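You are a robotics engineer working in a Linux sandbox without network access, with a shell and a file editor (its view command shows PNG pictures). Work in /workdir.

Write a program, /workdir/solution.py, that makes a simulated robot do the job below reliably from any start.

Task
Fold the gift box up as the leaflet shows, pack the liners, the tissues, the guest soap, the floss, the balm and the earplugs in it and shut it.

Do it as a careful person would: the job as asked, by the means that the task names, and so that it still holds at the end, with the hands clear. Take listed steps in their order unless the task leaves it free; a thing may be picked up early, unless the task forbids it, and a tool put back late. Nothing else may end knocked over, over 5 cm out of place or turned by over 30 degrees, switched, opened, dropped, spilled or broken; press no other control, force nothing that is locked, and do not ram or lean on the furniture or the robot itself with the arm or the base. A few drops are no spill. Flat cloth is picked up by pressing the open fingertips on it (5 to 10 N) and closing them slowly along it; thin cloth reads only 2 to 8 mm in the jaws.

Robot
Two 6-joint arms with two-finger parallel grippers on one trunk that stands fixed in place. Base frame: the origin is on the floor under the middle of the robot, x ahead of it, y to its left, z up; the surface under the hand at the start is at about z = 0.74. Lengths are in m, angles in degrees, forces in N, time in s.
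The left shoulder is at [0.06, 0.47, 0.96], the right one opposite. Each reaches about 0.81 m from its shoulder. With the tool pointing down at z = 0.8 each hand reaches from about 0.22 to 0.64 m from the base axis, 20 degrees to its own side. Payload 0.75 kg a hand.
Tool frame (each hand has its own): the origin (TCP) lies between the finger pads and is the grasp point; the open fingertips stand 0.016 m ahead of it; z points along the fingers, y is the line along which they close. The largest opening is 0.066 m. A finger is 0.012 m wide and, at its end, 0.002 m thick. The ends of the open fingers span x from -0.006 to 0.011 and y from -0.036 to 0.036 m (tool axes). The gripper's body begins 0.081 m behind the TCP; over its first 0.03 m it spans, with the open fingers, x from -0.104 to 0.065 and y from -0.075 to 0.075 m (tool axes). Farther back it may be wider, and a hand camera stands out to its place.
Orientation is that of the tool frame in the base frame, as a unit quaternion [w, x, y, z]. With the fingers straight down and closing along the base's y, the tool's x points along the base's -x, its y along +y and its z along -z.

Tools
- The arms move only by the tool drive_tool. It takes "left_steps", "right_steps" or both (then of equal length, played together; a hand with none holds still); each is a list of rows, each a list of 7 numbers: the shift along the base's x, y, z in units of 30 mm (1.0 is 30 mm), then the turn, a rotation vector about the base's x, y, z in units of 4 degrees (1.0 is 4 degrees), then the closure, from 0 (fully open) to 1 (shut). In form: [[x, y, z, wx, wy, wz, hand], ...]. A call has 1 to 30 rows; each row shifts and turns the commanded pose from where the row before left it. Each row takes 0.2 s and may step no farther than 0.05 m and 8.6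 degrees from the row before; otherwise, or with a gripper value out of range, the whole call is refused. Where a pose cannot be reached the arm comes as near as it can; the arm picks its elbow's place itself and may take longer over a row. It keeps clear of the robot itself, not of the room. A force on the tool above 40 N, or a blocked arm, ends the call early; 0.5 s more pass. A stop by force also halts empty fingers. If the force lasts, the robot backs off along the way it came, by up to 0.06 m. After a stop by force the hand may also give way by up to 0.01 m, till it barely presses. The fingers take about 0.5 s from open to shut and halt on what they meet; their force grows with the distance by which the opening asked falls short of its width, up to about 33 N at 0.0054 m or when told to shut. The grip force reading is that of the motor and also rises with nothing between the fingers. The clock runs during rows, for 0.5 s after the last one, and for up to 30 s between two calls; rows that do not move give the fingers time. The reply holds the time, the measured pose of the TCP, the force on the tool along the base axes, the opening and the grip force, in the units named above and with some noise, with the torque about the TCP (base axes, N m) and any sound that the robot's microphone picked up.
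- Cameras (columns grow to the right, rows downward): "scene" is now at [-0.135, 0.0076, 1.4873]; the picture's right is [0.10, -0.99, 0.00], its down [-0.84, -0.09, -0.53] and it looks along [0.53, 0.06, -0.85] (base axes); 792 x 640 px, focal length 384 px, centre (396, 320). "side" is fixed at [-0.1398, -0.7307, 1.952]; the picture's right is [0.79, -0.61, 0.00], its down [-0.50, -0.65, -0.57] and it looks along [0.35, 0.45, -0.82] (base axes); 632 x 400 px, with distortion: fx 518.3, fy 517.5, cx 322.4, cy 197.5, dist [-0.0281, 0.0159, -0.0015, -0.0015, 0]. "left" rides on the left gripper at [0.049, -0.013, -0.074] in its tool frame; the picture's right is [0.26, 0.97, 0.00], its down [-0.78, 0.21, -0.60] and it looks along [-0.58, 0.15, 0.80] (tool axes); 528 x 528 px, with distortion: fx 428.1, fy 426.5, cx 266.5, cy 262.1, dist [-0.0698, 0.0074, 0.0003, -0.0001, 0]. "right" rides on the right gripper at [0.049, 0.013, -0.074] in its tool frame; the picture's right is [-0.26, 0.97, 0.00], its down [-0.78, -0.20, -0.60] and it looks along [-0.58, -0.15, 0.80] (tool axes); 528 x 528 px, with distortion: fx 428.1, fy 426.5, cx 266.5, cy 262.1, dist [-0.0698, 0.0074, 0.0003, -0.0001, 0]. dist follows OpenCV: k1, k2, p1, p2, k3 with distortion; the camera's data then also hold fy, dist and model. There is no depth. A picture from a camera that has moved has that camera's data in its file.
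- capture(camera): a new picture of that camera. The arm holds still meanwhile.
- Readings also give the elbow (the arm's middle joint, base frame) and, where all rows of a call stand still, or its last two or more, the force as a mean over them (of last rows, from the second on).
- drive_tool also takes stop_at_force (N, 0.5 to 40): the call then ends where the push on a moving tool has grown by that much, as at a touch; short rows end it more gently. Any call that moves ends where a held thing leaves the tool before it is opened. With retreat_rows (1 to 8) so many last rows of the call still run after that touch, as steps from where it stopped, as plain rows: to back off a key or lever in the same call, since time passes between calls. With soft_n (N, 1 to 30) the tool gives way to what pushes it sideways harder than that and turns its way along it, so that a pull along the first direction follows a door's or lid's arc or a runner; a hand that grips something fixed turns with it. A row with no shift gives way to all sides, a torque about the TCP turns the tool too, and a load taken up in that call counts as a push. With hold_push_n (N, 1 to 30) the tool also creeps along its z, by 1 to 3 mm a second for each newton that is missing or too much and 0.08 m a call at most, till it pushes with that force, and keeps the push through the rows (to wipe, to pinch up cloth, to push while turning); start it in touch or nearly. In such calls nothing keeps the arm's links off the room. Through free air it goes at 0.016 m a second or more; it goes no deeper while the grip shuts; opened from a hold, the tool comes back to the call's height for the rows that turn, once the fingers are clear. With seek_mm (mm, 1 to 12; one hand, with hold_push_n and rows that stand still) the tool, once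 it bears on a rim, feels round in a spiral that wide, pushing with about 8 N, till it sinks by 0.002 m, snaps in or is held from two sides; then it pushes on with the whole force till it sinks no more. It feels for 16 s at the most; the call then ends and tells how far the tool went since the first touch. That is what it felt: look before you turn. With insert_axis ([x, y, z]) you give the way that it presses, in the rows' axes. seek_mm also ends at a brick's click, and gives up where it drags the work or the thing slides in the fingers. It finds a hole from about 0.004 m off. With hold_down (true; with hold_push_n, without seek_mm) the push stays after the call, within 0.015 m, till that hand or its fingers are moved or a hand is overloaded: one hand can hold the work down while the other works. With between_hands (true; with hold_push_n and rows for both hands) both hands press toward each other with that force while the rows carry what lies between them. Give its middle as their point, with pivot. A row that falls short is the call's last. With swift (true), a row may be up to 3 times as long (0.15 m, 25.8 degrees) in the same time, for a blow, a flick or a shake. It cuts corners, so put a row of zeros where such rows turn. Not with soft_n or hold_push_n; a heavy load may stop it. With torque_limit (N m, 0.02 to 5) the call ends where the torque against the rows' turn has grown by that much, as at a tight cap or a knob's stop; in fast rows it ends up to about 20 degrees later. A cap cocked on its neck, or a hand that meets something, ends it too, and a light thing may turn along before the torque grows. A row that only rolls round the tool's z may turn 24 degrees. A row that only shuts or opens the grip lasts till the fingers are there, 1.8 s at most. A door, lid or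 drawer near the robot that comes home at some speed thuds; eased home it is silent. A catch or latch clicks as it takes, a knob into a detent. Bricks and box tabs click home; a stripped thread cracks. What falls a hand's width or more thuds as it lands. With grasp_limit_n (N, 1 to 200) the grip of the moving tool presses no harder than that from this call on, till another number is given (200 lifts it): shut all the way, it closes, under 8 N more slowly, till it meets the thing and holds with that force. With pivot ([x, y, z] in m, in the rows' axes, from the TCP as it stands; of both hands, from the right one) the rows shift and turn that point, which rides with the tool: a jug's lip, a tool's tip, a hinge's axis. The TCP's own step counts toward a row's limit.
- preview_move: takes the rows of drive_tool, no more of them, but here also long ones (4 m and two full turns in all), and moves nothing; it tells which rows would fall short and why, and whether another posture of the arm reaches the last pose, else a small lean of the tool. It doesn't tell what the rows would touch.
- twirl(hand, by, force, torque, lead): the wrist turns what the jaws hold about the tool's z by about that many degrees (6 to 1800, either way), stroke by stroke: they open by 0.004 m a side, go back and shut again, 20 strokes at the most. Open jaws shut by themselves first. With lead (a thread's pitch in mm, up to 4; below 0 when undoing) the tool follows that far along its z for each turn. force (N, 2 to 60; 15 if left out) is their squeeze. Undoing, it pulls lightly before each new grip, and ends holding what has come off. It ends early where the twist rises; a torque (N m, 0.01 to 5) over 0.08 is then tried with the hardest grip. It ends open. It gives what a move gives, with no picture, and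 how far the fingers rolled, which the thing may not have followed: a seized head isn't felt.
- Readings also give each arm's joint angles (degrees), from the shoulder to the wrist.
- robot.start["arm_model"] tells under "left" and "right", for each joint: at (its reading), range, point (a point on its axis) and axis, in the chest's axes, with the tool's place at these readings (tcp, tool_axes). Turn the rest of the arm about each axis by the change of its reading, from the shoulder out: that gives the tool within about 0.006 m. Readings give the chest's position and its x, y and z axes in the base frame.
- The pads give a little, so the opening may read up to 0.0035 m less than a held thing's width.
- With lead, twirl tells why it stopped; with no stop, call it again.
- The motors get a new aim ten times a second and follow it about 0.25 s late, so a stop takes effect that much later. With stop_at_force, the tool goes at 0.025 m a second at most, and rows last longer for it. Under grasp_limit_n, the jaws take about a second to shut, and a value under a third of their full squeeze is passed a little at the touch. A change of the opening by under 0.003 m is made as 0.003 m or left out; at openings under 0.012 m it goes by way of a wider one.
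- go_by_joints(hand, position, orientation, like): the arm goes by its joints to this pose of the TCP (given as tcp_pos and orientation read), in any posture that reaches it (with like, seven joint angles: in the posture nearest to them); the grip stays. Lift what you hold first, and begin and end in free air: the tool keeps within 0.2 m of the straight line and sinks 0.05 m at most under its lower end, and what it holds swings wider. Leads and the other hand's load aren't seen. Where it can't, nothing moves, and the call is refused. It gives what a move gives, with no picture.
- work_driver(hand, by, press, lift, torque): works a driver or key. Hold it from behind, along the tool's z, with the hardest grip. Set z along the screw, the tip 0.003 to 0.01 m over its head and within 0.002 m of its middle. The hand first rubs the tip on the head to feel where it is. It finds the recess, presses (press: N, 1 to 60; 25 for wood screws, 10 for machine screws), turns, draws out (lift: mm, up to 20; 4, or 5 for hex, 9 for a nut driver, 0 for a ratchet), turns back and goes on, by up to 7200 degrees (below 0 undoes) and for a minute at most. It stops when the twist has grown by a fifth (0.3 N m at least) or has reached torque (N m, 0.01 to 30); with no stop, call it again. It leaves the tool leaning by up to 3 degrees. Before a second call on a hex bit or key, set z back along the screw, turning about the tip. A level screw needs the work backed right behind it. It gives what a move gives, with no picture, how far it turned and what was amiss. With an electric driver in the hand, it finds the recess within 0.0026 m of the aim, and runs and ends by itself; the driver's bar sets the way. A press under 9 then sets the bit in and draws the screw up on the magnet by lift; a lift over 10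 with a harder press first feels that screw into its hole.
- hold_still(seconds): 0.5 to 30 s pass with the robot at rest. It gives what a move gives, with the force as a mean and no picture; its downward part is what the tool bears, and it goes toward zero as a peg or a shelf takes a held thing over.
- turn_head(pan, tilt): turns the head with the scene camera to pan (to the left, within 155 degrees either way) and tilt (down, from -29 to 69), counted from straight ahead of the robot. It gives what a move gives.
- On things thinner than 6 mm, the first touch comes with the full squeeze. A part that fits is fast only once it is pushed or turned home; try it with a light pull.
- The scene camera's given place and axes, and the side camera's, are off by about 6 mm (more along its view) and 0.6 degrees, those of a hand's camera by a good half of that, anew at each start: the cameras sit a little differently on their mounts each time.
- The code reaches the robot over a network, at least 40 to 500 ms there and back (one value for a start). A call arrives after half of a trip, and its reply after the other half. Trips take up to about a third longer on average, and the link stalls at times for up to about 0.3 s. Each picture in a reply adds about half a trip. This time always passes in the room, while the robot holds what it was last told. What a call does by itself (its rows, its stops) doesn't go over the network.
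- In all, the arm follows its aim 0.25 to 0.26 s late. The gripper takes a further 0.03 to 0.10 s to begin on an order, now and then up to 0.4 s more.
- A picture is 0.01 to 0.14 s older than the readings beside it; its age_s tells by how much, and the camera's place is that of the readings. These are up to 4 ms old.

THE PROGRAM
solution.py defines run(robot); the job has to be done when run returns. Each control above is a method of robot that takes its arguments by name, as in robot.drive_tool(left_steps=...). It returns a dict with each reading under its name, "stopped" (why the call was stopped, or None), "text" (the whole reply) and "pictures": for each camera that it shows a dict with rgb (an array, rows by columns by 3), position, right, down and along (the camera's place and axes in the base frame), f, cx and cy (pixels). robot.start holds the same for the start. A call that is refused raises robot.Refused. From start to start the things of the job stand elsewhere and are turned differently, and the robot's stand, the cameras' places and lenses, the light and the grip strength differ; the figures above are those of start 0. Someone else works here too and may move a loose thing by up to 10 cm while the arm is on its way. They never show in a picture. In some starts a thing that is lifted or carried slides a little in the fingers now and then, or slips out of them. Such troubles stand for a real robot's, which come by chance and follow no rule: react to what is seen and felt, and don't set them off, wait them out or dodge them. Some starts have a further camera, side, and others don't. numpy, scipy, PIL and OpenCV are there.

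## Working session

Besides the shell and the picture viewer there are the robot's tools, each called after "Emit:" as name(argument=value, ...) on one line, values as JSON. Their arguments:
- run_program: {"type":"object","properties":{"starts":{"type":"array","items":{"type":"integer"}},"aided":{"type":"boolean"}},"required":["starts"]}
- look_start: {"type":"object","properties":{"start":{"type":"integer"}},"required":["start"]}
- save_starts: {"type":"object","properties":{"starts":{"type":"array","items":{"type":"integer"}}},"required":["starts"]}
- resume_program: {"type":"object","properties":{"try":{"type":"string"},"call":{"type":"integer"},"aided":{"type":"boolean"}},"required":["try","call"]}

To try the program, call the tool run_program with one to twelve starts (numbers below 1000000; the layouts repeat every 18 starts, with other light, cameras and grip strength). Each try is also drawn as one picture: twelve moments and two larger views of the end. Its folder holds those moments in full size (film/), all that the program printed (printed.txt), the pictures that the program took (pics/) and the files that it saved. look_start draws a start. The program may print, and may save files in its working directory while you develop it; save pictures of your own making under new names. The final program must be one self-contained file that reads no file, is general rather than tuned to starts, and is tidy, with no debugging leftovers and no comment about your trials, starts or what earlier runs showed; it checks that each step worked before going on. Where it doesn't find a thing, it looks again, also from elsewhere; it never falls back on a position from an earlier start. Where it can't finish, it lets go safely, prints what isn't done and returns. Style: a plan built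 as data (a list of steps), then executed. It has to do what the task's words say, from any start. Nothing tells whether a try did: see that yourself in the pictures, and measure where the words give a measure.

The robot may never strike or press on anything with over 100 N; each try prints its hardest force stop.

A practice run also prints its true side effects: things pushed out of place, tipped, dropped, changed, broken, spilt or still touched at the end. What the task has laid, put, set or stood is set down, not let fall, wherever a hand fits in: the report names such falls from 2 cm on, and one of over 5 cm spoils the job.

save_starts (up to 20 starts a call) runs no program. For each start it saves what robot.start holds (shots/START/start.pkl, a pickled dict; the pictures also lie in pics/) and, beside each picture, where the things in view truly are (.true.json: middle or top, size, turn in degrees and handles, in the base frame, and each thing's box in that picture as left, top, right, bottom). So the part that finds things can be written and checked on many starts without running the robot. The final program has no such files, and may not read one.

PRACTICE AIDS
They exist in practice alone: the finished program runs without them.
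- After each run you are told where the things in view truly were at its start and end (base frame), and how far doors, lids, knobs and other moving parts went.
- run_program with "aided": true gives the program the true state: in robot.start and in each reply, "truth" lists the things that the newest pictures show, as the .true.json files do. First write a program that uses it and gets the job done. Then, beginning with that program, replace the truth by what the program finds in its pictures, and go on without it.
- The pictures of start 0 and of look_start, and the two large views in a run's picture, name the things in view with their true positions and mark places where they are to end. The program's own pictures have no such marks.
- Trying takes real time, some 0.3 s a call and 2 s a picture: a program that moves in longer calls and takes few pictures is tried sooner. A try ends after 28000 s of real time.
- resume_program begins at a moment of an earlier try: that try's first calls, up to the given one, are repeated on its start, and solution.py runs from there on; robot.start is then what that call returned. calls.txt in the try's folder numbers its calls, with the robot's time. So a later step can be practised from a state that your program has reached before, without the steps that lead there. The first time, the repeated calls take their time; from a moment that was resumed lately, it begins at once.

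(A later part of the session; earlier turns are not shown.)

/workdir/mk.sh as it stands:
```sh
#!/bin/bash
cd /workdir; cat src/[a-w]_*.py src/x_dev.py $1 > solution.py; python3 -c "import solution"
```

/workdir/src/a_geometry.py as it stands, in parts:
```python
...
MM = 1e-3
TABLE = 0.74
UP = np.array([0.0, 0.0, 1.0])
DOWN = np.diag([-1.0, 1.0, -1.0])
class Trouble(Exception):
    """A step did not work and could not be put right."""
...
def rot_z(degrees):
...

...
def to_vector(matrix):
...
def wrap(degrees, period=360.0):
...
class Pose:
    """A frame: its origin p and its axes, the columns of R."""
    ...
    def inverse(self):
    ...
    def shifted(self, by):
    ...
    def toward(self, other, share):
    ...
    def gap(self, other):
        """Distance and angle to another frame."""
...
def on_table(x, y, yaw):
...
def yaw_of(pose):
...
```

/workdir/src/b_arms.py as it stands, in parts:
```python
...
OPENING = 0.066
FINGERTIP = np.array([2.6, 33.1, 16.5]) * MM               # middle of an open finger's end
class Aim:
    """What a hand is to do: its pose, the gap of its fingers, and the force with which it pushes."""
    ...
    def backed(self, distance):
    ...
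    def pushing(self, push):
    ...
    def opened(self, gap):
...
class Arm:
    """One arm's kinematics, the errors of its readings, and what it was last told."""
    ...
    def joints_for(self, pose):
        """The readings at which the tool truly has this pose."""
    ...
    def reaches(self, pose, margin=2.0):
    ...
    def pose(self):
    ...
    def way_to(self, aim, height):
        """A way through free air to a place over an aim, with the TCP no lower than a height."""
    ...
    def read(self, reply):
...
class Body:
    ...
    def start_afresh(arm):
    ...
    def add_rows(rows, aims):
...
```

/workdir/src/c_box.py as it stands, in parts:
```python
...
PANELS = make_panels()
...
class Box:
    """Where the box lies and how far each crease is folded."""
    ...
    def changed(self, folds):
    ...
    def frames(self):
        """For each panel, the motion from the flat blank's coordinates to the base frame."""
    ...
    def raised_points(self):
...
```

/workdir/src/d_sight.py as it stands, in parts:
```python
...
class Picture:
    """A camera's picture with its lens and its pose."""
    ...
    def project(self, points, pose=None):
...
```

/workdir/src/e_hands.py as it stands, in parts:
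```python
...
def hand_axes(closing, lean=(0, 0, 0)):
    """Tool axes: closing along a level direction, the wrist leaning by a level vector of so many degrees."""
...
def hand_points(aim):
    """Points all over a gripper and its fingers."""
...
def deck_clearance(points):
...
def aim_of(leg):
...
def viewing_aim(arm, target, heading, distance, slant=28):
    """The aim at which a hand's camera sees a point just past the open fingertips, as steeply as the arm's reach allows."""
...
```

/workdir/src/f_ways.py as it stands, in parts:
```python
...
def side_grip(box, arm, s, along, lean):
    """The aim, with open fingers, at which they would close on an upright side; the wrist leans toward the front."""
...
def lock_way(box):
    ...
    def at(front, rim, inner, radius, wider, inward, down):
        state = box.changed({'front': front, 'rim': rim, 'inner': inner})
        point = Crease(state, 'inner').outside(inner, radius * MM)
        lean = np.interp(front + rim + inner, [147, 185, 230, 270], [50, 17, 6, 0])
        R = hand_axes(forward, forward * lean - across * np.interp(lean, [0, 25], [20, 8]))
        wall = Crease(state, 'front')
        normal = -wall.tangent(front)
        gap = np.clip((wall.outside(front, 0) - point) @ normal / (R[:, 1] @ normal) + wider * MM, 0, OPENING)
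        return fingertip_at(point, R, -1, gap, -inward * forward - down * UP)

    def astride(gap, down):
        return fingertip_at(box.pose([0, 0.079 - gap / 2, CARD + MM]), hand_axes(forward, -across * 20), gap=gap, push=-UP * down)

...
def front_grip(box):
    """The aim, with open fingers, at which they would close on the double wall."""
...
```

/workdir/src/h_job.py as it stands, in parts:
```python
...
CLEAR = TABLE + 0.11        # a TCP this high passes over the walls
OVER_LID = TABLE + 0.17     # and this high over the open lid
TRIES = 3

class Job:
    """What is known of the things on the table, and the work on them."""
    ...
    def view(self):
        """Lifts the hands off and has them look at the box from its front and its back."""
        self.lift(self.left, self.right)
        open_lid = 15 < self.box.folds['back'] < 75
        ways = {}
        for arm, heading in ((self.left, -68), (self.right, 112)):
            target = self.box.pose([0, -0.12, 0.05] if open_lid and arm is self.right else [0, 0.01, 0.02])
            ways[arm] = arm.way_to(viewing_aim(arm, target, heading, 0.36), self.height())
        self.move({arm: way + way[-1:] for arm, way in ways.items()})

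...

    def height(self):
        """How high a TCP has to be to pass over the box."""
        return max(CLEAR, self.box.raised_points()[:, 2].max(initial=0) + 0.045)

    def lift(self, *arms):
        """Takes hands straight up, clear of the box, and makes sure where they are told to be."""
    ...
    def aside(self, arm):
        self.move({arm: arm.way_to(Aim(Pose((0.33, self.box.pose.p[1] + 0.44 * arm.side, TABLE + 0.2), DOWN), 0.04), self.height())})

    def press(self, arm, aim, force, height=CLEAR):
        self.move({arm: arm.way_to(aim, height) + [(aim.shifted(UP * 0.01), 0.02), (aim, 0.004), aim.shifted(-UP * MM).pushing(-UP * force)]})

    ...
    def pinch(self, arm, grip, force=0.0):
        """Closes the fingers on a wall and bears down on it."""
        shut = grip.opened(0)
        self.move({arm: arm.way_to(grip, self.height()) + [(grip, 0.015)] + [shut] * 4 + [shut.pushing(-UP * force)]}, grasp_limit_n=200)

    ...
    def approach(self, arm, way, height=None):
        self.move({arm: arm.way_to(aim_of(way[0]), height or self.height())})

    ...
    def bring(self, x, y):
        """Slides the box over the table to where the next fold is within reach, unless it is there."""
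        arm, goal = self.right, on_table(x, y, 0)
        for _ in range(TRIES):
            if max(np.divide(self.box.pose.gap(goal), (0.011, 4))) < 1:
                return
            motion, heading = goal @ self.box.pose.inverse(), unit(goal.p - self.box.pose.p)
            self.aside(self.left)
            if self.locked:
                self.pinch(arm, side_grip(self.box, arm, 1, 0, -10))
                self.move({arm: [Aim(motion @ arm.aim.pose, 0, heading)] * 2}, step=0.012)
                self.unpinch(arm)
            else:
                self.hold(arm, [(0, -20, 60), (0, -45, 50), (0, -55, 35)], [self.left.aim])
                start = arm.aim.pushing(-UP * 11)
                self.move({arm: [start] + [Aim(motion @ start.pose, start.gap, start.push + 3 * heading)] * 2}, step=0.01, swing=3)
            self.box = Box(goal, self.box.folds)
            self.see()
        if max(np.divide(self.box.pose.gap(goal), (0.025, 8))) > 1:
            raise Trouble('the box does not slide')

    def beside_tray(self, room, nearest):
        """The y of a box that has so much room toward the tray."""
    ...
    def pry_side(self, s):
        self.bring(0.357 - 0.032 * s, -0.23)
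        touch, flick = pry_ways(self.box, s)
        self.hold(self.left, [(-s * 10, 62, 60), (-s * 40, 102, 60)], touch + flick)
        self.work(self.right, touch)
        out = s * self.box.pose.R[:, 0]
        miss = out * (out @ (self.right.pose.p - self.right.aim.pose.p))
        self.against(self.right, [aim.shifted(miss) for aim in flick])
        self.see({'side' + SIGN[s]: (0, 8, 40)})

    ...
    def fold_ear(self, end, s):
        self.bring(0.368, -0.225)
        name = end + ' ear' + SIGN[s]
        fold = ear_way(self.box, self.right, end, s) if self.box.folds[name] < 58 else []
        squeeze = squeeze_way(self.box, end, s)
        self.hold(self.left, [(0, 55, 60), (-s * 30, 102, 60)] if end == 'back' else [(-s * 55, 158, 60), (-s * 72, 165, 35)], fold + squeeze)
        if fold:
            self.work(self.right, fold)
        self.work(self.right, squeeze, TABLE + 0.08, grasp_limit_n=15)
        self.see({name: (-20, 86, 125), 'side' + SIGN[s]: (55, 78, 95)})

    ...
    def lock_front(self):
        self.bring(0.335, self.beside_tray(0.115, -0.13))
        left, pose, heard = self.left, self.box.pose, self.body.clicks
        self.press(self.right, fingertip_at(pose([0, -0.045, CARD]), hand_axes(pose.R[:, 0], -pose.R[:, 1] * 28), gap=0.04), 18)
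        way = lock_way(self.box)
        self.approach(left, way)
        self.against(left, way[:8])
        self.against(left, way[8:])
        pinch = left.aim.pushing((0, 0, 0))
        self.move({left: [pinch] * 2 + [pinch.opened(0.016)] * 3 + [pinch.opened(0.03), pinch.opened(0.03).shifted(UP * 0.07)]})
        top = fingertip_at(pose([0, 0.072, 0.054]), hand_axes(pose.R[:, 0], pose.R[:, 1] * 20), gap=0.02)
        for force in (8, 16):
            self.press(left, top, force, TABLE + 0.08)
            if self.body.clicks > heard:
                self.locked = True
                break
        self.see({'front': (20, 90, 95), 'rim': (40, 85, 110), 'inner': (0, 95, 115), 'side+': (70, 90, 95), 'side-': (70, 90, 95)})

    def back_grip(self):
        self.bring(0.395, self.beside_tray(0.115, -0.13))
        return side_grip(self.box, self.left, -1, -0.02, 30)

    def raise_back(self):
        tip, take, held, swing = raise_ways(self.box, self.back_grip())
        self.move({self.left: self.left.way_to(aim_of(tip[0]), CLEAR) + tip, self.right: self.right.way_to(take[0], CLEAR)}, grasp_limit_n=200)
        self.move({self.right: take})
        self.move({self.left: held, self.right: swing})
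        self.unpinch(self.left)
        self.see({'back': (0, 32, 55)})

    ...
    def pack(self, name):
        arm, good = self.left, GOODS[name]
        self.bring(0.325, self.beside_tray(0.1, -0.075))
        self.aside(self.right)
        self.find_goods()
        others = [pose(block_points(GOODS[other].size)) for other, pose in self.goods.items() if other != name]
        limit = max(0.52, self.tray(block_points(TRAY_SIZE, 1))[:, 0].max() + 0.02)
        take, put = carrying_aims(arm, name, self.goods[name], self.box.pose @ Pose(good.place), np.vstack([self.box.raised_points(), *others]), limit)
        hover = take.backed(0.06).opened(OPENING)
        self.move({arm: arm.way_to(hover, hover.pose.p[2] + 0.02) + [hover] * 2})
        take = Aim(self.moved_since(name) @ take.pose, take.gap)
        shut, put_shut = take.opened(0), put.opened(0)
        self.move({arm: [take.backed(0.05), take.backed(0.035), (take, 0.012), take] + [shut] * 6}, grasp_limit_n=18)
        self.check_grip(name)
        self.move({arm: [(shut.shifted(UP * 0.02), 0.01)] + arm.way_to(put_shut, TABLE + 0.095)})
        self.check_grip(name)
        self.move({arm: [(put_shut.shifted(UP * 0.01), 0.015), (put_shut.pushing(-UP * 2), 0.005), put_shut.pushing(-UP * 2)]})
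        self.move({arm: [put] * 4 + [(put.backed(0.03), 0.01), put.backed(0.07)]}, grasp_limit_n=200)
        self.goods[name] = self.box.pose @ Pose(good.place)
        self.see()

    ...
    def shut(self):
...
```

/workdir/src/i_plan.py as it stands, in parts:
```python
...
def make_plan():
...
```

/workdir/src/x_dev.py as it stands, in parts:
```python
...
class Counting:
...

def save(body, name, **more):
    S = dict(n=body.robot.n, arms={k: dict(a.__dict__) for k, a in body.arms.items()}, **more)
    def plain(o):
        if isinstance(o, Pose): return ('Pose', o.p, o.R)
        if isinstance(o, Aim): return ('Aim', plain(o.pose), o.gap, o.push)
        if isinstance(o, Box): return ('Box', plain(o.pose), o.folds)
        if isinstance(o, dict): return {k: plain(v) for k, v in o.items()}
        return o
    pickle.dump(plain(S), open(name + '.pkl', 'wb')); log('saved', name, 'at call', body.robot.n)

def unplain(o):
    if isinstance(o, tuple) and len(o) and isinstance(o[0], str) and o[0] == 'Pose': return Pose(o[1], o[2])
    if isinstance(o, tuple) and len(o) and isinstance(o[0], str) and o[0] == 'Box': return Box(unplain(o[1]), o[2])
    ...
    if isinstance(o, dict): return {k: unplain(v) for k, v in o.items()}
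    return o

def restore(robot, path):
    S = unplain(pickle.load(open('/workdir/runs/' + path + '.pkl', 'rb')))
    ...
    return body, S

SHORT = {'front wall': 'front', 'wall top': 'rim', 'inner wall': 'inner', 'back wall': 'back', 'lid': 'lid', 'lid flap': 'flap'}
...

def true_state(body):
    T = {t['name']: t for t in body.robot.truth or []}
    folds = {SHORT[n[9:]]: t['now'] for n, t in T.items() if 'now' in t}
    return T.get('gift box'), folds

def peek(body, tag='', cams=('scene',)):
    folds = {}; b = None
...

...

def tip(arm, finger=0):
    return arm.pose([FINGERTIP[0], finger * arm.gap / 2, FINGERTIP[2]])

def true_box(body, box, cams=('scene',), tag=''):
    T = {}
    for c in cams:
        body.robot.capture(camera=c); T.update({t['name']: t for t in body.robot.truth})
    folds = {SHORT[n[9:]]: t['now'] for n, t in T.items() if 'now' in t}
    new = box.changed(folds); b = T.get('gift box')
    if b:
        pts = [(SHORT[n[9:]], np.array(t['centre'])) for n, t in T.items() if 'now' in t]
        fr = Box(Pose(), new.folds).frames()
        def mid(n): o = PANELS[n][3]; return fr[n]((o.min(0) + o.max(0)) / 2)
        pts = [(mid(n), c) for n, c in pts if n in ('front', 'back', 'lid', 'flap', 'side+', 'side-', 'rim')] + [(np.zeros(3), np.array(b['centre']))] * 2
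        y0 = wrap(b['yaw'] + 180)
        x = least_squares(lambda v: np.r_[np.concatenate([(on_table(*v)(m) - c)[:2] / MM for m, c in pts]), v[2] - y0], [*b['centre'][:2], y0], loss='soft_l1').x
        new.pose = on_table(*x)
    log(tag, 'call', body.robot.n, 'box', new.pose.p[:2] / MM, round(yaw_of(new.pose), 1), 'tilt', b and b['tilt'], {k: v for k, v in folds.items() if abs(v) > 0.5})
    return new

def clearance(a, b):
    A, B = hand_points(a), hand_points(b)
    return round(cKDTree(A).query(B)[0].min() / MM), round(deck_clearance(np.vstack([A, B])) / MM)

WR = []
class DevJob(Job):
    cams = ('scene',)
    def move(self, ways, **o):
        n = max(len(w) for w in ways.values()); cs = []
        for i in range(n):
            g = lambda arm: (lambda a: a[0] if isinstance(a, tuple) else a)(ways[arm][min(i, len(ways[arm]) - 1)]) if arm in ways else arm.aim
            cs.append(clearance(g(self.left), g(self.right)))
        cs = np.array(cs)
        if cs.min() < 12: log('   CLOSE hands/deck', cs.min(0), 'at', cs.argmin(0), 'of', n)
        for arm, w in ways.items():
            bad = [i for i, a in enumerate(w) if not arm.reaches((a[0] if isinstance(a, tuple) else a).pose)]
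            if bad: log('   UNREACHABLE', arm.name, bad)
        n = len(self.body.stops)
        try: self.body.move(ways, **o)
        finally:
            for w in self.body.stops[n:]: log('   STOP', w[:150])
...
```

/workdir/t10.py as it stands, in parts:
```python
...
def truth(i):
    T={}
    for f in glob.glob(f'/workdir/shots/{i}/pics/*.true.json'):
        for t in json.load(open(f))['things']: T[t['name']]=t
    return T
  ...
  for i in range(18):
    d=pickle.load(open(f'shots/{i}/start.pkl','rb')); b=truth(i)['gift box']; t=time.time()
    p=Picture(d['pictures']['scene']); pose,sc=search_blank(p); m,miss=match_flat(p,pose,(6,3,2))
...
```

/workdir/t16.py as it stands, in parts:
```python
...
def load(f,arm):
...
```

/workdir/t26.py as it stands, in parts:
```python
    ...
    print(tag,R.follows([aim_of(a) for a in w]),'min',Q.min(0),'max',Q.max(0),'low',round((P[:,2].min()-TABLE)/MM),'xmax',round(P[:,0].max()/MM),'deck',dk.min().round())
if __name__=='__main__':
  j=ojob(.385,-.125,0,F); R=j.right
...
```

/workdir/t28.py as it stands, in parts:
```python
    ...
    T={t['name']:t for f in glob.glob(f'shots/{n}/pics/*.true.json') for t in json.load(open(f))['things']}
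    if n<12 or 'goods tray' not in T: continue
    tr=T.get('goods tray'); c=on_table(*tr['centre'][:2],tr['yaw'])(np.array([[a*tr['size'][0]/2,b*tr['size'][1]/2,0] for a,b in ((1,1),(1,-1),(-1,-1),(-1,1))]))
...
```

```bash
cd /workdir; cat >> src/i_plan.py <<'E'


def carry_out(job, step):
    """Works at a step till it is seen to be done. Tells whether it is."""
    for _ in range(TRIES):
        if step.done(job):
            return True
        try:
            step.action(job, *step.arguments)
        except (Trouble, job.robot.Refused) as trouble:
            print(f'{step.words}: {trouble}')
            job.recover()
    return step.done(job)
E
cat >> src/h_job.py <<'E'

    def recover(self):
        """After a mishap: lets go, draws the hands back, and looks at everything afresh."""
        if self.box is None:
            return
        for arm in (self.left, self.right):
            self.body.start_afresh(arm)
            if arm.aim.pose.p[2] < self.height():
                loose = arm.aim.opened(min(arm.gap + 0.02, OPENING))
                self.move({arm: [loose] * 3 + [(loose.backed(0.05), 0.01)]}, grasp_limit_n=200)
        self.see({name: (-20, angle, 125) for name, angle in self.box.folds.items() if name != 'floor'})
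E
python3 - <<'E'
s=open('/workdir/src/x_dev.py').read()
s=s[:s.index('def peek(')]+'''
def tip(arm, finger=0):
    return arm.pose([FINGERTIP[0], finger * arm.gap / 2, FINGERTIP[2]])

def box_from_truth(T, box):
    folds = {SHORT[n[9:]]: t['now'] for n, t in T.items() if 'now' in t}
    new = box.changed(folds); b = T.get('gift box')
    if b:
        pts = [(SHORT[n[9:]], np.array(t['centre'])) for n, t in T.items() if 'now' in t]
        fr = Box(Pose(), new.folds).frames()
        def mid(n): o = PANELS[n][3]; return fr[n]((o.min(0) + o.max(0)) / 2)
        pts = [(mid(n), c) for n, c in pts if n in ('front', 'back', 'lid', 'flap', 'side+', 'side-', 'rim')] + [(np.zeros(3), np.array(b['centre']))] * 2
        y0 = wrap(b['yaw'] + 180)
        x = least_squares(lambda v: np.r_[np.concatenate([(on_table(*v)(m) - c)[:2] / MM for m, c in pts]), v[2] - y0], [*b['centre'][:2], y0], loss='soft_l1').x
        new.pose = on_table(*x)
    return new, folds

def good_from_truth(t):
    return Pose((*t['centre'][:2], t['foot_top_z'][0]), rot_z(t['yaw'] - (0 if t['name'] == 'floss' else 90)))

def clearance(a, b):
    A, B = hand_points(a), hand_points(b)
    return round(cKDTree(A).query(B, distance_upper_bound=.1)[0].clip(0, .1).min() / MM), round(deck_clearance(np.vstack([A, B])) / MM)

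def plain(o):
    if isinstance(o, Pose): return ('Pose', o.p, o.R)
    if isinstance(o, Aim): return ('Aim', plain(o.pose), o.gap, o.push)
    if isinstance(o, Box): return ('Box', plain(o.pose), o.folds)
    if isinstance(o, dict): return {k: plain(v) for k, v in o.items()}
    return o

def show_folds(f): return ' '.join('%s %.0f' % (k.replace('front ear', 'fe').replace('back ear', 'be'), v) for k, v in f.items() if abs(v) > 0.5)

class Watching:
    """Logs clearances, stops and records pictures."""
    check = True
    def move(self, ways, **o):
        if self.check:
            n = max(len(w) for w in ways.values()); cs = []; prev = None
            for i in range(n):
                g = lambda arm: aim_of(ways[arm][min(i, len(ways[arm]) - 1)]) if arm in ways else arm.aim
                now = (g(self.left), g(self.right)); prev = prev or (self.left.aim, self.right.aim)
                k = int(max(a.pose.gap(b.pose)[0] for a, b in zip(prev, now)) / .05) + 1
                cs.append(np.min([clearance(*[a.toward(b, (m + 1) / k) for a, b in zip(prev, now)]) for m in range(k)], 0)); prev = now
            cs = np.array(cs)
            if cs.min() < 12: log('   CLOSE hands/deck', cs.min(0), 'at', cs.argmin(0), 'of', n, 'in', self.where())
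            for arm, w in ways.items():
                bad = [i for i, a in enumerate(w) if not arm.reaches(aim_of(a).pose)]
                if bad: log('   UNREACHABLE', arm.name, bad, 'of', len(w), 'in', self.where())
        self.body.move(ways, **o)
    def where(self):
        import traceback
        return '/'.join(f.name for f in traceback.extract_stack()[-6:-2] if f.name not in ('run', 'carry_out', '<module>', 'dev_run'))

class DevJob(Watching, Job):
    check = False
    offset = Pose()
    def __init__(self, robot):
        Job.__init__(self, Counting(robot)); self.T = {}; self.shots = []
    def picture(self, arm=None):
        p = Job.picture(self, arm); self.T.update({t['name']: t for t in self.robot.truth or []}); self.shots.append(p); return p
    def record(self, kind, pictures, **more):
        pics = [dict(png=cv2.imencode('.png', p.rgb.astype(np.uint8))[1].tobytes(), pose=plain(p.pose), arm=p.arm and p.arm.name, focal=p.focal, centre=p.centre, dist=p.dist) for p in pictures]
        goods = {n: (self.offset @ good_from_truth(self.T[n])) for n in GOODS if n in self.T}
        pickle.dump(dict(kind=kind, pics=pics, goods=plain(goods), T=dict(self.T), tray=plain(self.tray), hands={a.name: plain(Aim(a.pose, a.gap)) for a in (self.left, self.right)}, **plain(more)), open('see_%03d.pkl' % self.robot.n, 'wb'))
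    def survey(self):
        Job.survey(self)
        true, _ = box_from_truth(self.T, self.box); self.offset = self.box.pose @ true.pose.inverse()
        log('surveyed', self.box.pose.p[:2] / MM, round(yaw_of(self.box.pose), 1), 'off', (self.box.pose.p - true.pose.p)[:2] / MM, round(yaw_of(self.offset), 1), '\\n  ', self.left.errors, '\\n  ', self.right.errors, 'scene', to_vector(self.scene_error.R), self.scene_error.p / MM)
        self.record('survey', self.shots[-1:], true=self.box)
    def find_tray(self, picture=None):
        t = self.T.get('goods tray') or dict(centre=[.464, .219], yaw=-113)
        self.tray = on_table(*t['centre'][:2], t['yaw'])
    def truth_now(self):
        true, folds = box_from_truth(self.T, self.box); true.pose = self.offset @ true.pose
        return true, folds
    def see(self, expected={}):
        self.lift(self.left, self.right); self.T = {}; self.picture(); near = self.truth_now()[1]; self.T = {}
        self.view(); pictures = [self.picture(), self.picture(self.left), self.picture(self.right)]
        prior = self.box; self.box = self.box.changed(near); self.box, folds = self.truth_now(); fresh = {**near, **folds}
        stale = [n for n in expected if n not in fresh]
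        if len(expected) < 8: self.box = self.box.changed({n: expected[n][1] for n in stale})
        self.record('box', pictures, prior=prior, expected=expected, true=self.box, fresh=list(fresh))
        log('  see #%d t%.0f' % (self.robot.n, self.body.reply['clock']), self.box.pose.p[:2] / MM, round(yaw_of(self.box.pose), 1), show_folds(fresh), 'STALE %s' % stale if stale else '',
            'err', *[(a.pose.p - a.aim.pose.p) / MM for a in (self.left, self.right)])
    def find_goods(self):
        arm = self.left; aim = viewing_aim(arm, self.tray.p, -25, 0.36, 15)
        self.move({arm: arm.way_to(aim, CLEAR) + [aim]})
        self.record('goods', [self.picture(), self.picture(arm)], true=self.box)
        self.goods.update({n: self.offset @ good_from_truth(self.T[n]) for n in GOODS if n in self.T})
    def moved_since(self, name):
        self.record('hover', [self.picture(self.left)], name=name, true=self.box)
        new = self.offset @ good_from_truth(self.T[name]); motion = new @ self.goods[name].inverse()
        if new.gap(self.goods[name])[0] > 0.012: raise Trouble(name + ' was moved')
        self.goods[name] = new
        return motion
    def is_packed(self, name):
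        if name not in self.T: return False
        p = self.box.pose.inverse()((self.offset @ good_from_truth(self.T[name])).p)
        if abs(p[0]) < .09 and abs(p[1]) < .06: log('   packed', name, p / MM, 'yaw', round(wrap(yaw_of(good_from_truth(self.T[name])) - yaw_of(self.box.pose), 180)), 'tilt', self.T[name]['tilt']); return True
        return False
    def note(self, tag, cams=(None,)):
        L, R = self.left, self.right; self.T = {}
        for c in cams: self.picture(c)
        b, f = self.truth_now()
        log('    ', tag, '#%d' % self.robot.n, 'L', (L.pose.p - L.aim.pose.p) / MM, L.force, round(L.gap / MM), 'R', (R.pose.p - R.aim.pose.p) / MM, R.force, round(R.gap / MM), '|', b.pose.p[:2] / MM, round(yaw_of(b.pose), 1), show_folds(f))
    def save(self, name):
        S = dict(n=self.robot.n, arms={k: dict(a.__dict__) for k, a in self.body.arms.items()}, job={k: getattr(self, k) for k in ('box', 'tray', 'scene_error', 'goods', 'locked', 'offset')})
        pickle.dump(plain(S), open('%s.state' % name, 'wb'))

def resume(robot, path, kind=DevJob):
    S = unplain(pickle.load(open('/workdir/runs/' + path + '.state', 'rb')))
    j = kind(robot); j.robot.n = S['n']; j.__dict__.update(S['job'])
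    for k, a in j.body.arms.items(): a.__dict__.update(S['arms'][k])
    return j

def dev_run(job, first=0, last=99):
    global print
    print = log
    for i, step in list(enumerate(make_plan()))[first:last]:
        log('== %d %s (#%d)' % (i, step.words, job.robot.n)); job.save('s%02d' % i)
        if not carry_out(job, step): log('GAVE UP'); return
    job.save('s%02d' % (i + 1)); log('END #%d' % job.robot.n)
'''
a=s.index('def save(body'); b=s.index('def unplain'); s=s[:a]+s[b:]
a=s.index('def restore('); b=s.index('SHORT ='); s=s[:a]+s[b:]
a=s.index('def true_state('); b=s.index('def tip('); s=s[:a]+s[b:]
open('/workdir/src/x_dev.py','w').write(s)
E
cat > off.py <<'E'
# offline harness: runs the plan on a robot that does just what it is told
import glob,json
exec(''.join(open(f).read() for f in sorted(glob.glob('/workdir/src/[a-x]_*.py'))))
log=lambda *a: print(*a,flush=True)
def truth(i):
    T={}
    for f in glob.glob(f'/workdir/shots/{i}/pics/*.true.json'):
        for t in json.load(open(f))['things']: T[t['name']]=t
    return T
class FakeBody(Body):
    def __init__(s):
        s.arms={n:Arm(n) for n in('left','right')}; s.left,s.right=s.arms.values(); s.clicks=0; s.rows=0; s.calls=0
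        for a in s.arms.values(): s.send_to(a,Pose((.33,.42*a.side,1.02),DOWN))
    def send_to(s,a,pose): a.joints=a.inverse(pose); a.told=pose; a.sure=True; s.start_afresh(a)
    def play(s,stages,options):
        rows={a:[] for a in stages[0]}; n=0
        for st in stages:
            q0={a:a.joints for a in st}; n+=s.add_rows(rows,st)
            for a in st:
                a.joints=a.joints_for(a.aim.pose); a.gap=max(a.aim.gap,.036)
                if np.abs(a.joints-q0[a]).max()>35: log('   JUMP',a.name,q0[a],a.joints)
        s.rows+=n; s.calls+=(n+29)//30; s.clicks+=1
        return []
class FakeRobot: Refused=KeyError; n=0
class FakeJob(Watching,Job):
    def __init__(s,i):
        s.body=FakeBody(); s.left,s.right=s.body.left,s.body.right; s.robot=FakeRobot(); s.locked=False; s.T=T=truth(i)
        s.box=Box(on_table(*T['gift box']['centre'][:2],T['gift box']['yaw']+180)); t=T.get('goods tray') or dict(centre=[.464,.219],yaw=-113)
        s.tray=on_table(*t['centre'][:2],t['yaw']); s.goods={n:good_from_truth(T[n]) for n in GOODS}
    def see(s,expected={}): s.box=s.box.changed({k:v[1] for k,v in expected.items()}); s.view()
    def find_goods(s):
        arm=s.left; aim=viewing_aim(arm,s.tray.p,-25,0.36,15); s.move({arm:arm.way_to(aim,CLEAR)+[aim]})
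    def moved_since(s,n): return Pose()
    def is_packed(s,n): return s.box.pose.gap(s.goods[n])[0]<.08
    def save(s,n): pass
    def recover(s): pass
if __name__=='__main__':
    for i in map(int,sys.argv[1].split(',')):
        j=FakeJob(i); log('######## layout',i)
        for k,step in list(enumerate(make_plan()))[1:]:
            r=j.body.rows; t=time.time(); j.check=k>=int(sys.argv[2]) if len(sys.argv)>2 else True
            ok=carry_out(j,step)
            if j.check: log('==',k,step.words,'ok' if ok else 'FAILED',j.body.rows-r,'rows %.1fs'%(time.time()-t))
        log('rows',j.body.rows,'calls',j.body.calls,'time',j.body.rows*.2+j.body.calls*.9)
E
python3 off.py 9
```

```text
######## layout 9
== 1 lift the far side off the table ok 194 rows 0.5s
== 2 fold the far side up ok 166 rows 0.4s
   CLOSE hands/deck [64  2] at [3 2] of 5 in pry_side/work/against
   CLOSE hands/deck [41  5] at [8 0] of 15 in pry_side/against
== 3 lift the near side off the table ok 207 rows 0.6s
   CLOSE hands/deck [39  2] at [23  1] of 48 in fold_side/work/against
== 4 fold the near side up ok 170 rows 0.4s
== 5 fold the far back ear in ok 206 rows 0.6s
== 6 fold the near back ear in ok 139 rows 0.4s
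== 7 fold the far front ear in ok 196 rows 0.4s
   CLOSE hands/deck [36 11] at [9 1] of 30 in fold_ear/work/against
== 8 fold the near front ear in ok 226 rows 0.6s
== 9 bend the front wall up ok 196 rows 0.3s
== 10 fold the wall top over ok 109 rows 0.1s
   UNREACHABLE left [20, 21, 22] of 29 in lock_front/against
== 11 press the inner wall down till its tabs click ok 261 rows 0.5s
== 12 bend the back wall up ok 262 rows 0.4s
== 13 fold the far wing in ok 217 rows 0.2s
== 14 fold the near wing in ok 192 rows 0.2s
   UNREACHABLE left [1, 2, 3, 4, 5, 6, 7, 8, 9] of 10 in fold_flap/pinch
   CLOSE hands/deck [  1 118] at [23  0] of 28 in fold_flap/bend
   CLOSE hands/deck [  1 118] at [1 0] of 17 in fold_flap/bend
   UNREACHABLE left [0, 1, 2, 3, 4] of 5 in fold_flap/bend/unpinch
   UNREACHABLE left [0, 1] of 2 in fold_flap/see/view/lift
   UNREACHABLE left [0, 1] of 5 in fold_flap/see/view
== 15 fold the flap in ok 145 rows 0.2s
== 16 pack the liners ok 266 rows 0.5s
== 17 pack the tissues ok 141 rows 0.4s
== 18 pack the guest soap ok 113 rows 0.3s
== 19 pack the floss ok 107 rows 0.4s
== 20 pack the balm ok 105 rows 0.7s
== 21 pack the earplugs ok 107 rows 0.3s
== 22 shut the lid ok 169 rows 0.2s
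rows 3894 calls 244 time 998.4000000000001
```

```bash
cd /workdir; python3 - <<'E'
from t10 import *
ims=[]
for i in range(18):
    d=pickle.load(open(f'shots/{i}/start.pkl','rb')); p=Picture(d['pictures']['scene'])
    xs,ys=np.arange(.8,.1,-.003),np.arange(.5,-.75,-.003)
    g=np.stack([*np.meshgrid(xs,ys,indexing='ij'),np.full((len(xs),len(ys)),TABLE)],-1); px=p.project(g).astype(np.float32)
    im=cv2.remap(p.rgb.astype(np.uint8),px[...,0],px[...,1],cv2.INTER_LINEAR)[...,::-1].copy()
    f=lambda x,y:(int((.5-y)/.003),int((.8-x)/.003))
    cv2.rectangle(im,f(.555,-.04),f(.17,-.55),(0,255,0),1); cv2.putText(im,str(i),(3,14),0,.5,(0,255,255),1); ims.append(im)
cv2.imwrite('v/a.png',np.vstack([np.hstack(ims[i:i+3]) for i in range(0,18,3)]))
E
```

```text
(no output)
```

View /workdir/v/a.png

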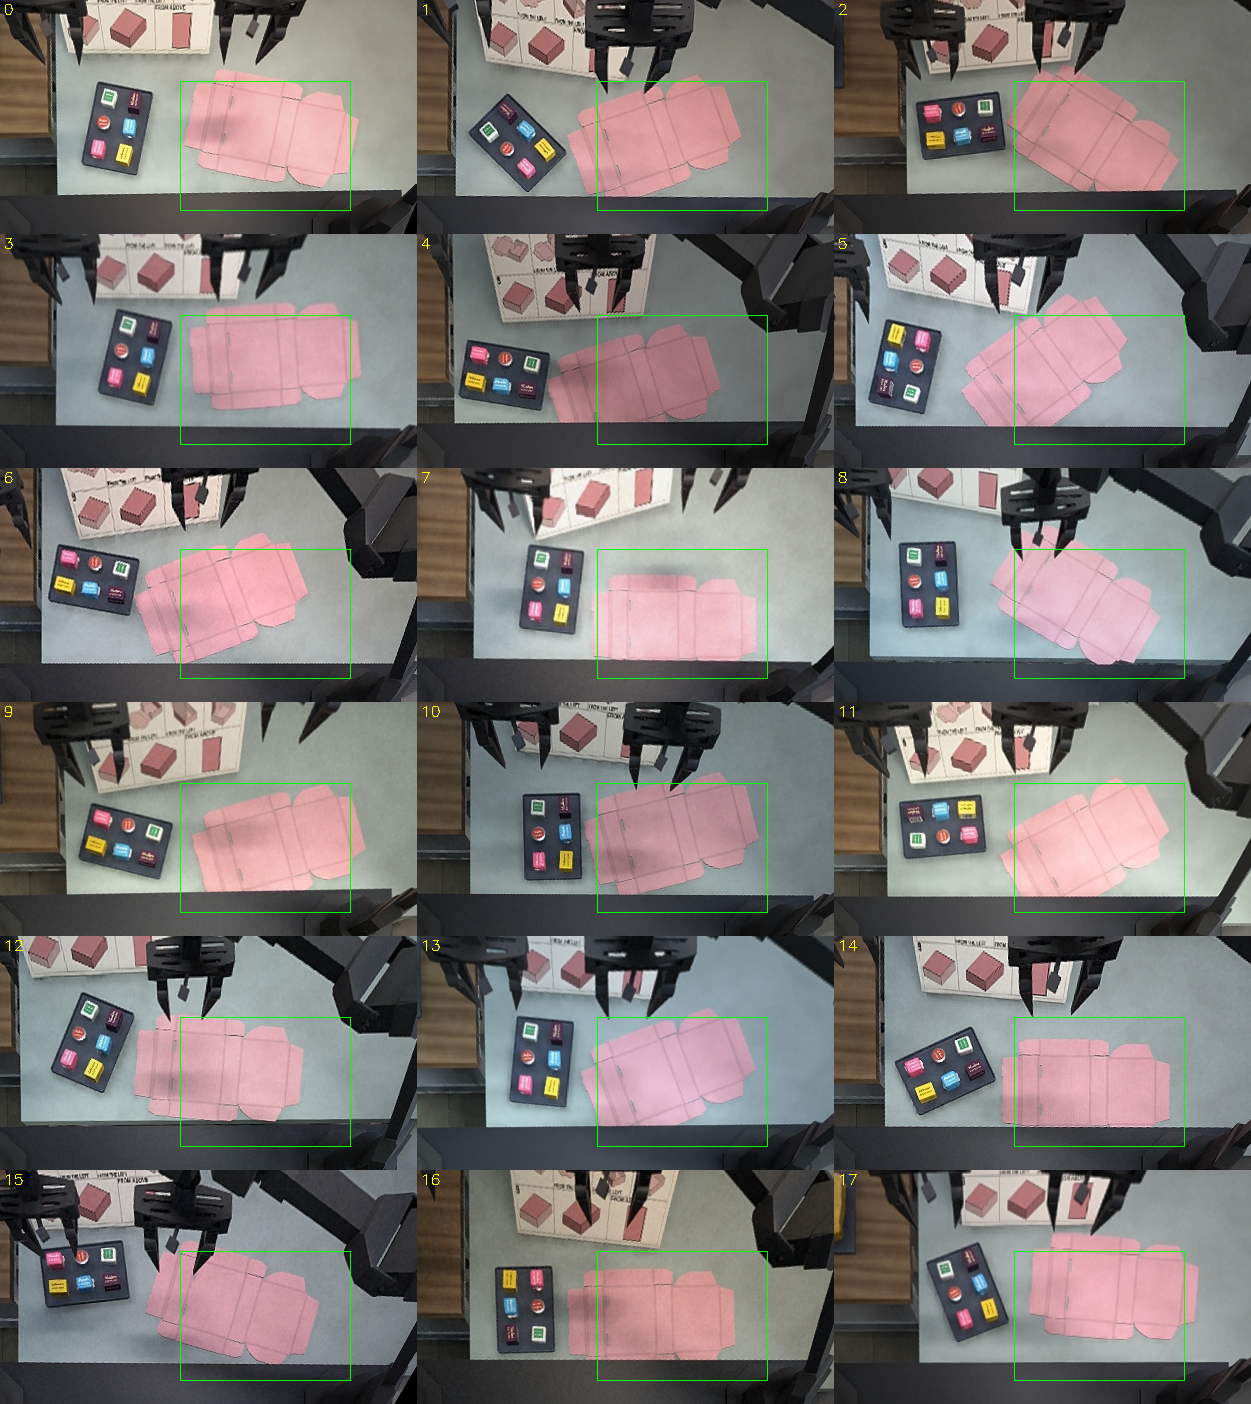

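```bash
cd /workdir; python3 - <<'E'
s=open('src/h_job.py').read()
s=s.replace("self.bring(0.357 - 0.032 * s, -0.23)","self.bring(0.365 - 0.037 * s, -0.23)")
s=s.replace("self.bring(0.368, -0.225)","self.bring(0.372, -0.225)")
s=s.replace("self.bring(0.335, self.beside_tray(0.115, -0.13))","self.bring(0.33, self.beside_tray(0.113, -0.13))")
s=s.replace("            self.aside(self.left)\n            if self.locked","            if self.locked")
s=s.replace('''    def back_grip(self):
        self.bring(0.395, self.beside_tray(0.115, -0.13))
        return side_grip(self.box, self.left, -1, -0.02, 30)''','''    def back_grip(self, along=-0.02):
        self.bring(0.397, self.beside_tray(0.113, -0.13))
        return side_grip(self.box, self.left, -1, along, 30)''')
s=s.replace('''        self.back_grip()
        self.pinch(self.left, front_grip(self.box), 8)
''','''        self.pinch(self.left, self.back_grip(0.04), 8)
''')
s=s.replace("self.move({arm: way + way[-1:] for arm, way in ways.items()})","self.move({arm: way + way[-1:] for arm, way in ways.items()}, **BRISK)")
s=s.replace("TABLE + 0.2), DOWN), 0.04), self.height())})","TABLE + 0.2), DOWN), 0.04), self.height())}, **BRISK)")
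s=s.replace("self.move({arm: arm.way_to(aim_of(way[0]), height or self.height())})","self.move({arm: arm.way_to(aim_of(way[0]), height or self.height())}, **BRISK)")
s=s.replace("(aim, 0.004), aim.shifted(-UP * MM).pushing(-UP * force)]})","(aim, 0.004), aim.shifted(-UP * MM).pushing(-UP * force)]}, **BRISK)")
s=s.replace("[shut.pushing(-UP * force)]}, grasp_limit_n=200)","[shut.pushing(-UP * force)]}, grasp_limit_n=200, **BRISK)")
s=s.replace('''OVER_LID = TABLE + 0.17     # and this high over the open lid
''','''BRISK = {'step': 0.042, 'swing': 8.0}
''')
open('src/h_job.py','w').write(s)
s=open('src/f_ways.py').read()
s=s.replace("hand_axes(forward, -across * 20), gap=gap, push=-UP * down)","hand_axes(forward, -across * 23), gap=gap, push=-UP * down)")
s=s.replace("np.interp(lean, [0, 25], [20, 8])","np.interp(lean, [0, 25], [23, 8])")
open('src/f_ways.py','w').write(s)
s=open('src/x_dev.py').read()
s=s.replace('''    return round(cKDTree(A).query(B, distance_upper_bound=.1)[0].clip(0, .1).min() / MM), round(deck_clearance(np.vstack([A, B])) / MM)''','''    C = np.vstack([A, B]); C2 = C[(C[:, 1] > -.25) & (C[:, 1] < .05)]
    return round(cKDTree(A).query(B, distance_upper_bound=.1)[0].clip(0, .1).min() / MM), round(deck_clearance(C) / MM), round((.54 + .577 * (C2[:, 2] - TABLE) - C2[:, 0]).min(initial=.1) / MM)''')
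open('src/x_dev.py','w').write(s)
E
python3 off.py 9 | grep -v " ok "; (python3 off.py 0,1,2,3,4,5,6,7,8 | grep -v " ok " > v/o1.txt &  python3 off.py 10,11,12,13,14,15,16,17 | grep -v " ok " > v/o2.txt; wait); cat v/o1.txt v/o2.txt | cut -c1-150 | head -120
```

```text
######## layout 9
   CLOSE hands/deck [64 11 74] at [3 2 0] of 5 in pry_side/work/against
   CLOSE hands/deck [42  8 74] at [23  1  0] of 48 in fold_side/work/against
   CLOSE hands/deck [38 11 63] at [9 1 0] of 30 in fold_ear/work/against
   CLOSE hands/deck [  4  66 100] at [1 0 0] of 2 in bring/see/view/lift
rows 3528 calls 226 time 909.0
######## layout 0
   CLOSE hands/deck [64 11 74] at [3 2 0] of 5 in pry_side/work/against
   CLOSE hands/deck [42  8 74] at [23  1  0] of 48 in fold_side/work/against
   CLOSE hands/deck [38 11 63] at [9 1 0] of 30 in fold_ear/work/against
   CLOSE hands/deck [  1  66 100] at [1 0 0] of 2 in bring/see/view/lift
   CLOSE hands/deck [  6 165 100] at [1 0 0] of 2 in bring/see/view/lift
   UNREACHABLE left [1] of 2 in pack/see/view/lift
   UNREACHABLE left [1] of 2 in pack/see/view/lift
   UNREACHABLE left [1] of 2 in pack/see/view/lift
   UNREACHABLE right [17, 18] of 19 in shut
   UNREACHABLE right [0, 1] of 7 in shut
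rows 3484 calls 224 time 898.4000000000001
######## layout 1
   CLOSE hands/deck [64 11 74] at [3 2 0] of 5 in pry_side/work/against
   CLOSE hands/deck [42  8 74] at [23  1  0] of 48 in fold_side/work/against
   CLOSE hands/deck [38 11 63] at [9 1 0] of 30 in fold_ear/work/against
   CLOSE hands/deck [  1  66 100] at [1 0 0] of 2 in bring/see/view/lift
   CLOSE hands/deck [  6 165 100] at [1 0 0] of 2 in bring/see/view/lift
   UNREACHABLE left [1] of 2 in pack/see/view/lift
   UNREACHABLE left [1] of 2 in pack/see/view/lift
   UNREACHABLE left [1] of 2 in pack/see/view/lift
   UNREACHABLE right [17, 18] of 19 in shut
   UNREACHABLE right [0, 1] of 7 in shut
rows 3568 calls 225 time 916.1
######## layout 2
   CLOSE hands/deck [64 11 74] at [3 2 0] of 5 in pry_side/work/against
   CLOSE hands/deck [42  8 74] at [23  1  0] of 48 in fold_side/work/against
   CLOSE hands/deck [38 11 63] at [9 1 0] of 30 in fold_ear/work/against
   CLOSE hands/deck [  1  66 100] at [1 0 0] of 2 in bring/see/view/lift
   UNREACHABLE left [1] of 2 in pack/see/view/lift
rows 3493 calls 225 time 901.1
######## layout 3
   CLOSE hands/deck [64 11 74] at [3 2 0] of 5 in pry_side/work/against
   CLOSE hands/deck [42  8 74] at [23  1  0] of 48 in fold_side/work/against
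   CLOSE hands/deck [38 11 63] at [9 1 0] of 30 in fold_ear/work/against
   CLOSE hands/deck [  1  66 100] at [1 0 0] of 2 in bring/see/view/lift
   UNREACHABLE left [1] of 2 in pack/see/view/lift
rows 3486 calls 224 time 898.8000000000001
######## layout 4
   CLOSE hands/deck [64 11 74] at [3 2 0] of 5 in pry_side/work/against
   CLOSE hands/deck [42  8 74] at [23  1  0] of 48 in fold_side/work/against
   CLOSE hands/deck [38 11 63] at [9 1 0] of 30 in fold_ear/work/against
   CLOSE hands/deck [  1  66 100] at [1 0 0] of 2 in bring/see/view/lift
   CLOSE hands/deck [  6 165 100] at [1 0 0] of 2 in bring/see/view/lift
   UNREACHABLE left [1] of 2 in pack/see/view/lift
   UNREACHABLE left [1] of 2 in pack/see/view/lift
   UNREACHABLE left [1] of 2 in pack/see/view/lift
   UNREACHABLE right [17, 18] of 19 in shut
   UNREACHABLE right [0, 1] of 7 in shut
rows 3511 calls 225 time 904.7
######## layout 5
   CLOSE hands/deck [64 11 74] at [3 2 0] of 5 in pry_side/work/against
   CLOSE hands/deck [42  8 74] at [23  1  0] of 48 in fold_side/work/against
   CLOSE hands/deck [38 11 63] at [9 1 0] of 30 in fold_ear/work/against
   CLOSE hands/deck [  1  66 100] at [1 0 0] of 2 in bring/see/view/lift
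   CLOSE hands/deck [  6 165 100] at [1 0 0] of 2 in bring/see/view/lift
   UNREACHABLE left [1] of 2 in pack/see/view/lift
   UNREACHABLE left [1] of 2 in pack/see/view/lift
   UNREACHABLE left [1] of 2 in pack/see/view/lift
   UNREACHABLE right [17, 18] of 19 in shut
   UNREACHABLE right [0, 1] of 7 in shut
rows 3510 calls 224 time 903.6
######## layout 6
   CLOSE hands/deck [64 11 74] at [3 2 0] of 5 in pry_side/work/against
   CLOSE hands/deck [42  8 74] at [23  1  0] of 48 in fold_side/work/against
   CLOSE hands/deck [38 11 63] at [9 1 0] of 30 in fold_ear/work/against
   CLOSE hands/deck [  1  66 100] at [1 0 0] of 2 in bring/see/view/lift
   CLOSE hands/deck [  6 165 100] at [1 0 0] of 2 in bring/see/view/lift
   UNREACHABLE left [1] of 2 in pack/see/view/lift
   UNREACHABLE left [1] of 2 in pack/see/view/lift
   UNREACHABLE left [1] of 2 in pack/see/view/lift
   UNREACHABLE right [17, 18] of 19 in shut
   UNREACHABLE right [0, 1] of 7 in shut
rows 3519 calls 225 time 906.3000000000001
######## layout 7
   CLOSE hands/deck [64 11 74] at [3 2 0] of 5 in pry_side/work/against
   CLOSE hands/deck [42  8 74] at [23  1  0] of 48 in fold_side/work/against
   CLOSE hands/deck [38 11 63] at [9 1 0] of 30 in fold_ear/work/against
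   CLOSE hands/deck [  1  66 100] at [1 0 0] of 2 in bring/see/view/lift
   UNREACHABLE left [1] of 2 in pack/see/view/lift
   UNREACHABLE left [1] of 2 in pack/see/view/lift
   UNREACHABLE right [18] of 19 in shut
   UNREACHABLE right [0] of 7 in shut
rows 3534 calls 225 time 909.3000000000001
######## layout 8
   CLOSE hands/deck [64 11 74] at [3 2 0] of 5 in pry_side/work/against
   CLOSE hands/deck [42  8 74] at [23  1  0] of 48 in fold_side/work/against
   CLOSE hands/deck [38 11 63] at [9 1 0] of 30 in fold_ear/work/against
   CLOSE hands/deck [  1  66 100] at [1 0 0] of 2 in bring/see/view/lift
   CLOSE hands/deck [  6 165 100] at [1 0 0] of 2 in bring/see/view/lift
   UNREACHABLE left [1] of 2 in pack/see/view/lift
   UNREACHABLE left [1] of 2 in pack/see/view/lift
   UNREACHABLE left [1] of 2 in pack/see/view/lift
   UNREACHABLE right [17, 18] of 19 in shut
   UNREACHABLE right [0, 1] of 7 in shut
rows 3497 calls 224 time 901.0000000000001
######## layout 10
   CLOSE hands/deck [64 11 74] at [3 2 0] of 5 in pry_side/work/against
   CLOSE hands/deck [42  8 74] at [23  1  0] of 48 in fold_side/work/against
   CLOSE hands/deck [38 11 63] at [9 1 0] of 30 in fold_ear/work/against
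   CLOSE hands/deck [  1  66 100] at [1 0 0] of 2 in bring/see/view/lift
   UNREACHABLE left [1] of 2 in pack/see/view/lift
   UNREACHABLE left [1] of 2 in pack/see/view/lift
   UNREACHABLE left [1] of 2 in pack/see/view/lift
   UNREACHABLE right [18] of 19 in shut
   UNREACHABLE right [0] of 7 in shut
rows 3495 calls 224 time 900.6
######## layout 11
   CLOSE hands/deck [64 11 74] at [3 2 0] of 5 in pry_side/work/against
   CLOSE hands/deck [42  8 74] at [23  1  0] of 48 in fold_side/work/against
   CLOSE hands/deck [38 11 63] at [9 1 0] of 30 in fold_ear/work/against
   CLOSE hands/deck [  1  66 100] at [1 0 0] of 2 in bring/see/view/lift
   CLOSE hands/deck [  6 165 100] at [1 0 0] of 2 in bring/see/view/lift
   UNREACHABLE left [1] of 2 in pack/see/view/lift
   UNREACHABLE left [1] of 2 in pack/see/view/lift
   UNREACHABLE left [1] of 2 in pack/see/view/lift
   UNREACHABLE right [17, 18] of 19 in shut
   UNREACHABLE right [0, 1] of 7 in shut
rows 3480 calls 225 time 898.5
######## layout 12
```

```bash
cd /workdir; python3 - <<'E'
s=open('src/h_job.py').read()
s=s.replace('''            if self.locked:
''','''            if self.locked:
                self.aside(self.left)
''')
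s=s.replace('''    def height(self):
        """How high a TCP has to be to pass over the box."""
        return max(CLEAR, self.box.raised_points()[:, 2].max(initial=0) + 0.045)''','''    def height(self, arm):
        """How high a TCP has to be to pass over the box. Only the right hand goes beyond its back wall."""
        points = self.box.raised_points()
        if arm is self.left:
            points = points[points[:, 1] > self.box.pose.p[1] - 0.11]
        return max(CLEAR, points[:, 2].max(initial=0) + 0.045)''')
s=s.replace("self.height()","self.height(arm)")
s=s.replace("self.beside_tray(0.1, -0.075)","self.beside_tray(0.1, -0.11)")
open('src/h_job.py','w').write(s)
E
(python3 off.py 9,0,2,12,15 | grep -v " ok " > v/o1.txt &  python3 off.py 17,5,16,13,11 | grep -v " ok " > v/o2.txt; wait); cat v/o1.txt v/o2.txt | cut -c1-150 | grep -v "pry_side\|fold_side\|fold_ear"
cat > exp.py <<'E'
def run(robot):
    dev_run(DevJob(robot))
E
./mk.sh exp.py
```

```text
######## layout 9
   CLOSE hands/deck [  4  66 100] at [1 0 0] of 2 in bring/see/view/lift
rows 3513 calls 228 time 907.8000000000001
######## layout 0
   CLOSE hands/deck [  1  66 100] at [1 0 0] of 2 in bring/see/view/lift
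rows 3484 calls 226 time 900.2
######## layout 2
   CLOSE hands/deck [  1  66 100] at [1 0 0] of 2 in bring/see/view/lift
rows 3481 calls 227 time 900.5
######## layout 12
   CLOSE hands/deck [  1  66 100] at [1 0 0] of 2 in bring/see/view/lift
rows 3497 calls 226 time 902.8000000000001
######## layout 15
   CLOSE hands/deck [  1  66 100] at [1 0 0] of 2 in bring/see/view/lift
rows 3521 calls 228 time 909.4000000000001
######## layout 17
   CLOSE hands/deck [  3  66 100] at [1 0 0] of 2 in bring/see/view/lift
rows 3510 calls 226 time 905.4
######## layout 5
   CLOSE hands/deck [  1  66 100] at [1 0 0] of 2 in bring/see/view/lift
rows 3526 calls 226 time 908.6
######## layout 16
   CLOSE hands/deck [  1  66 100] at [1 0 0] of 2 in bring/see/view/lift
rows 3528 calls 227 time 909.9000000000001
######## layout 13
   CLOSE hands/deck [  1  66 100] at [1 0 0] of 2 in bring/see/view/lift
rows 3483 calls 226 time 900.0
######## layout 11
   CLOSE hands/deck [  1  66 100] at [1 0 0] of 2 in bring/see/view/lift
rows 3500 calls 228 time 905.2
```

```bash
cd /workdir; python3 - <<'E'
s=open('src/h_job.py').read()
s=s.replace('''            if self.locked:
                self.aside(self.left)
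''','''            self.aside(self.left)
            if self.locked:
''')
open('src/h_job.py','w').write(s)
E
./mk.sh exp.py; cat > lg <<'E'
#!/bin/bash
# lg [n newest runs] 
for d in $(ls -d /workdir/runs/* | sort | tail -${1:-1}); do echo "######## $d"; cat $d/log.txt; done
E
```

```text
(no output)
```

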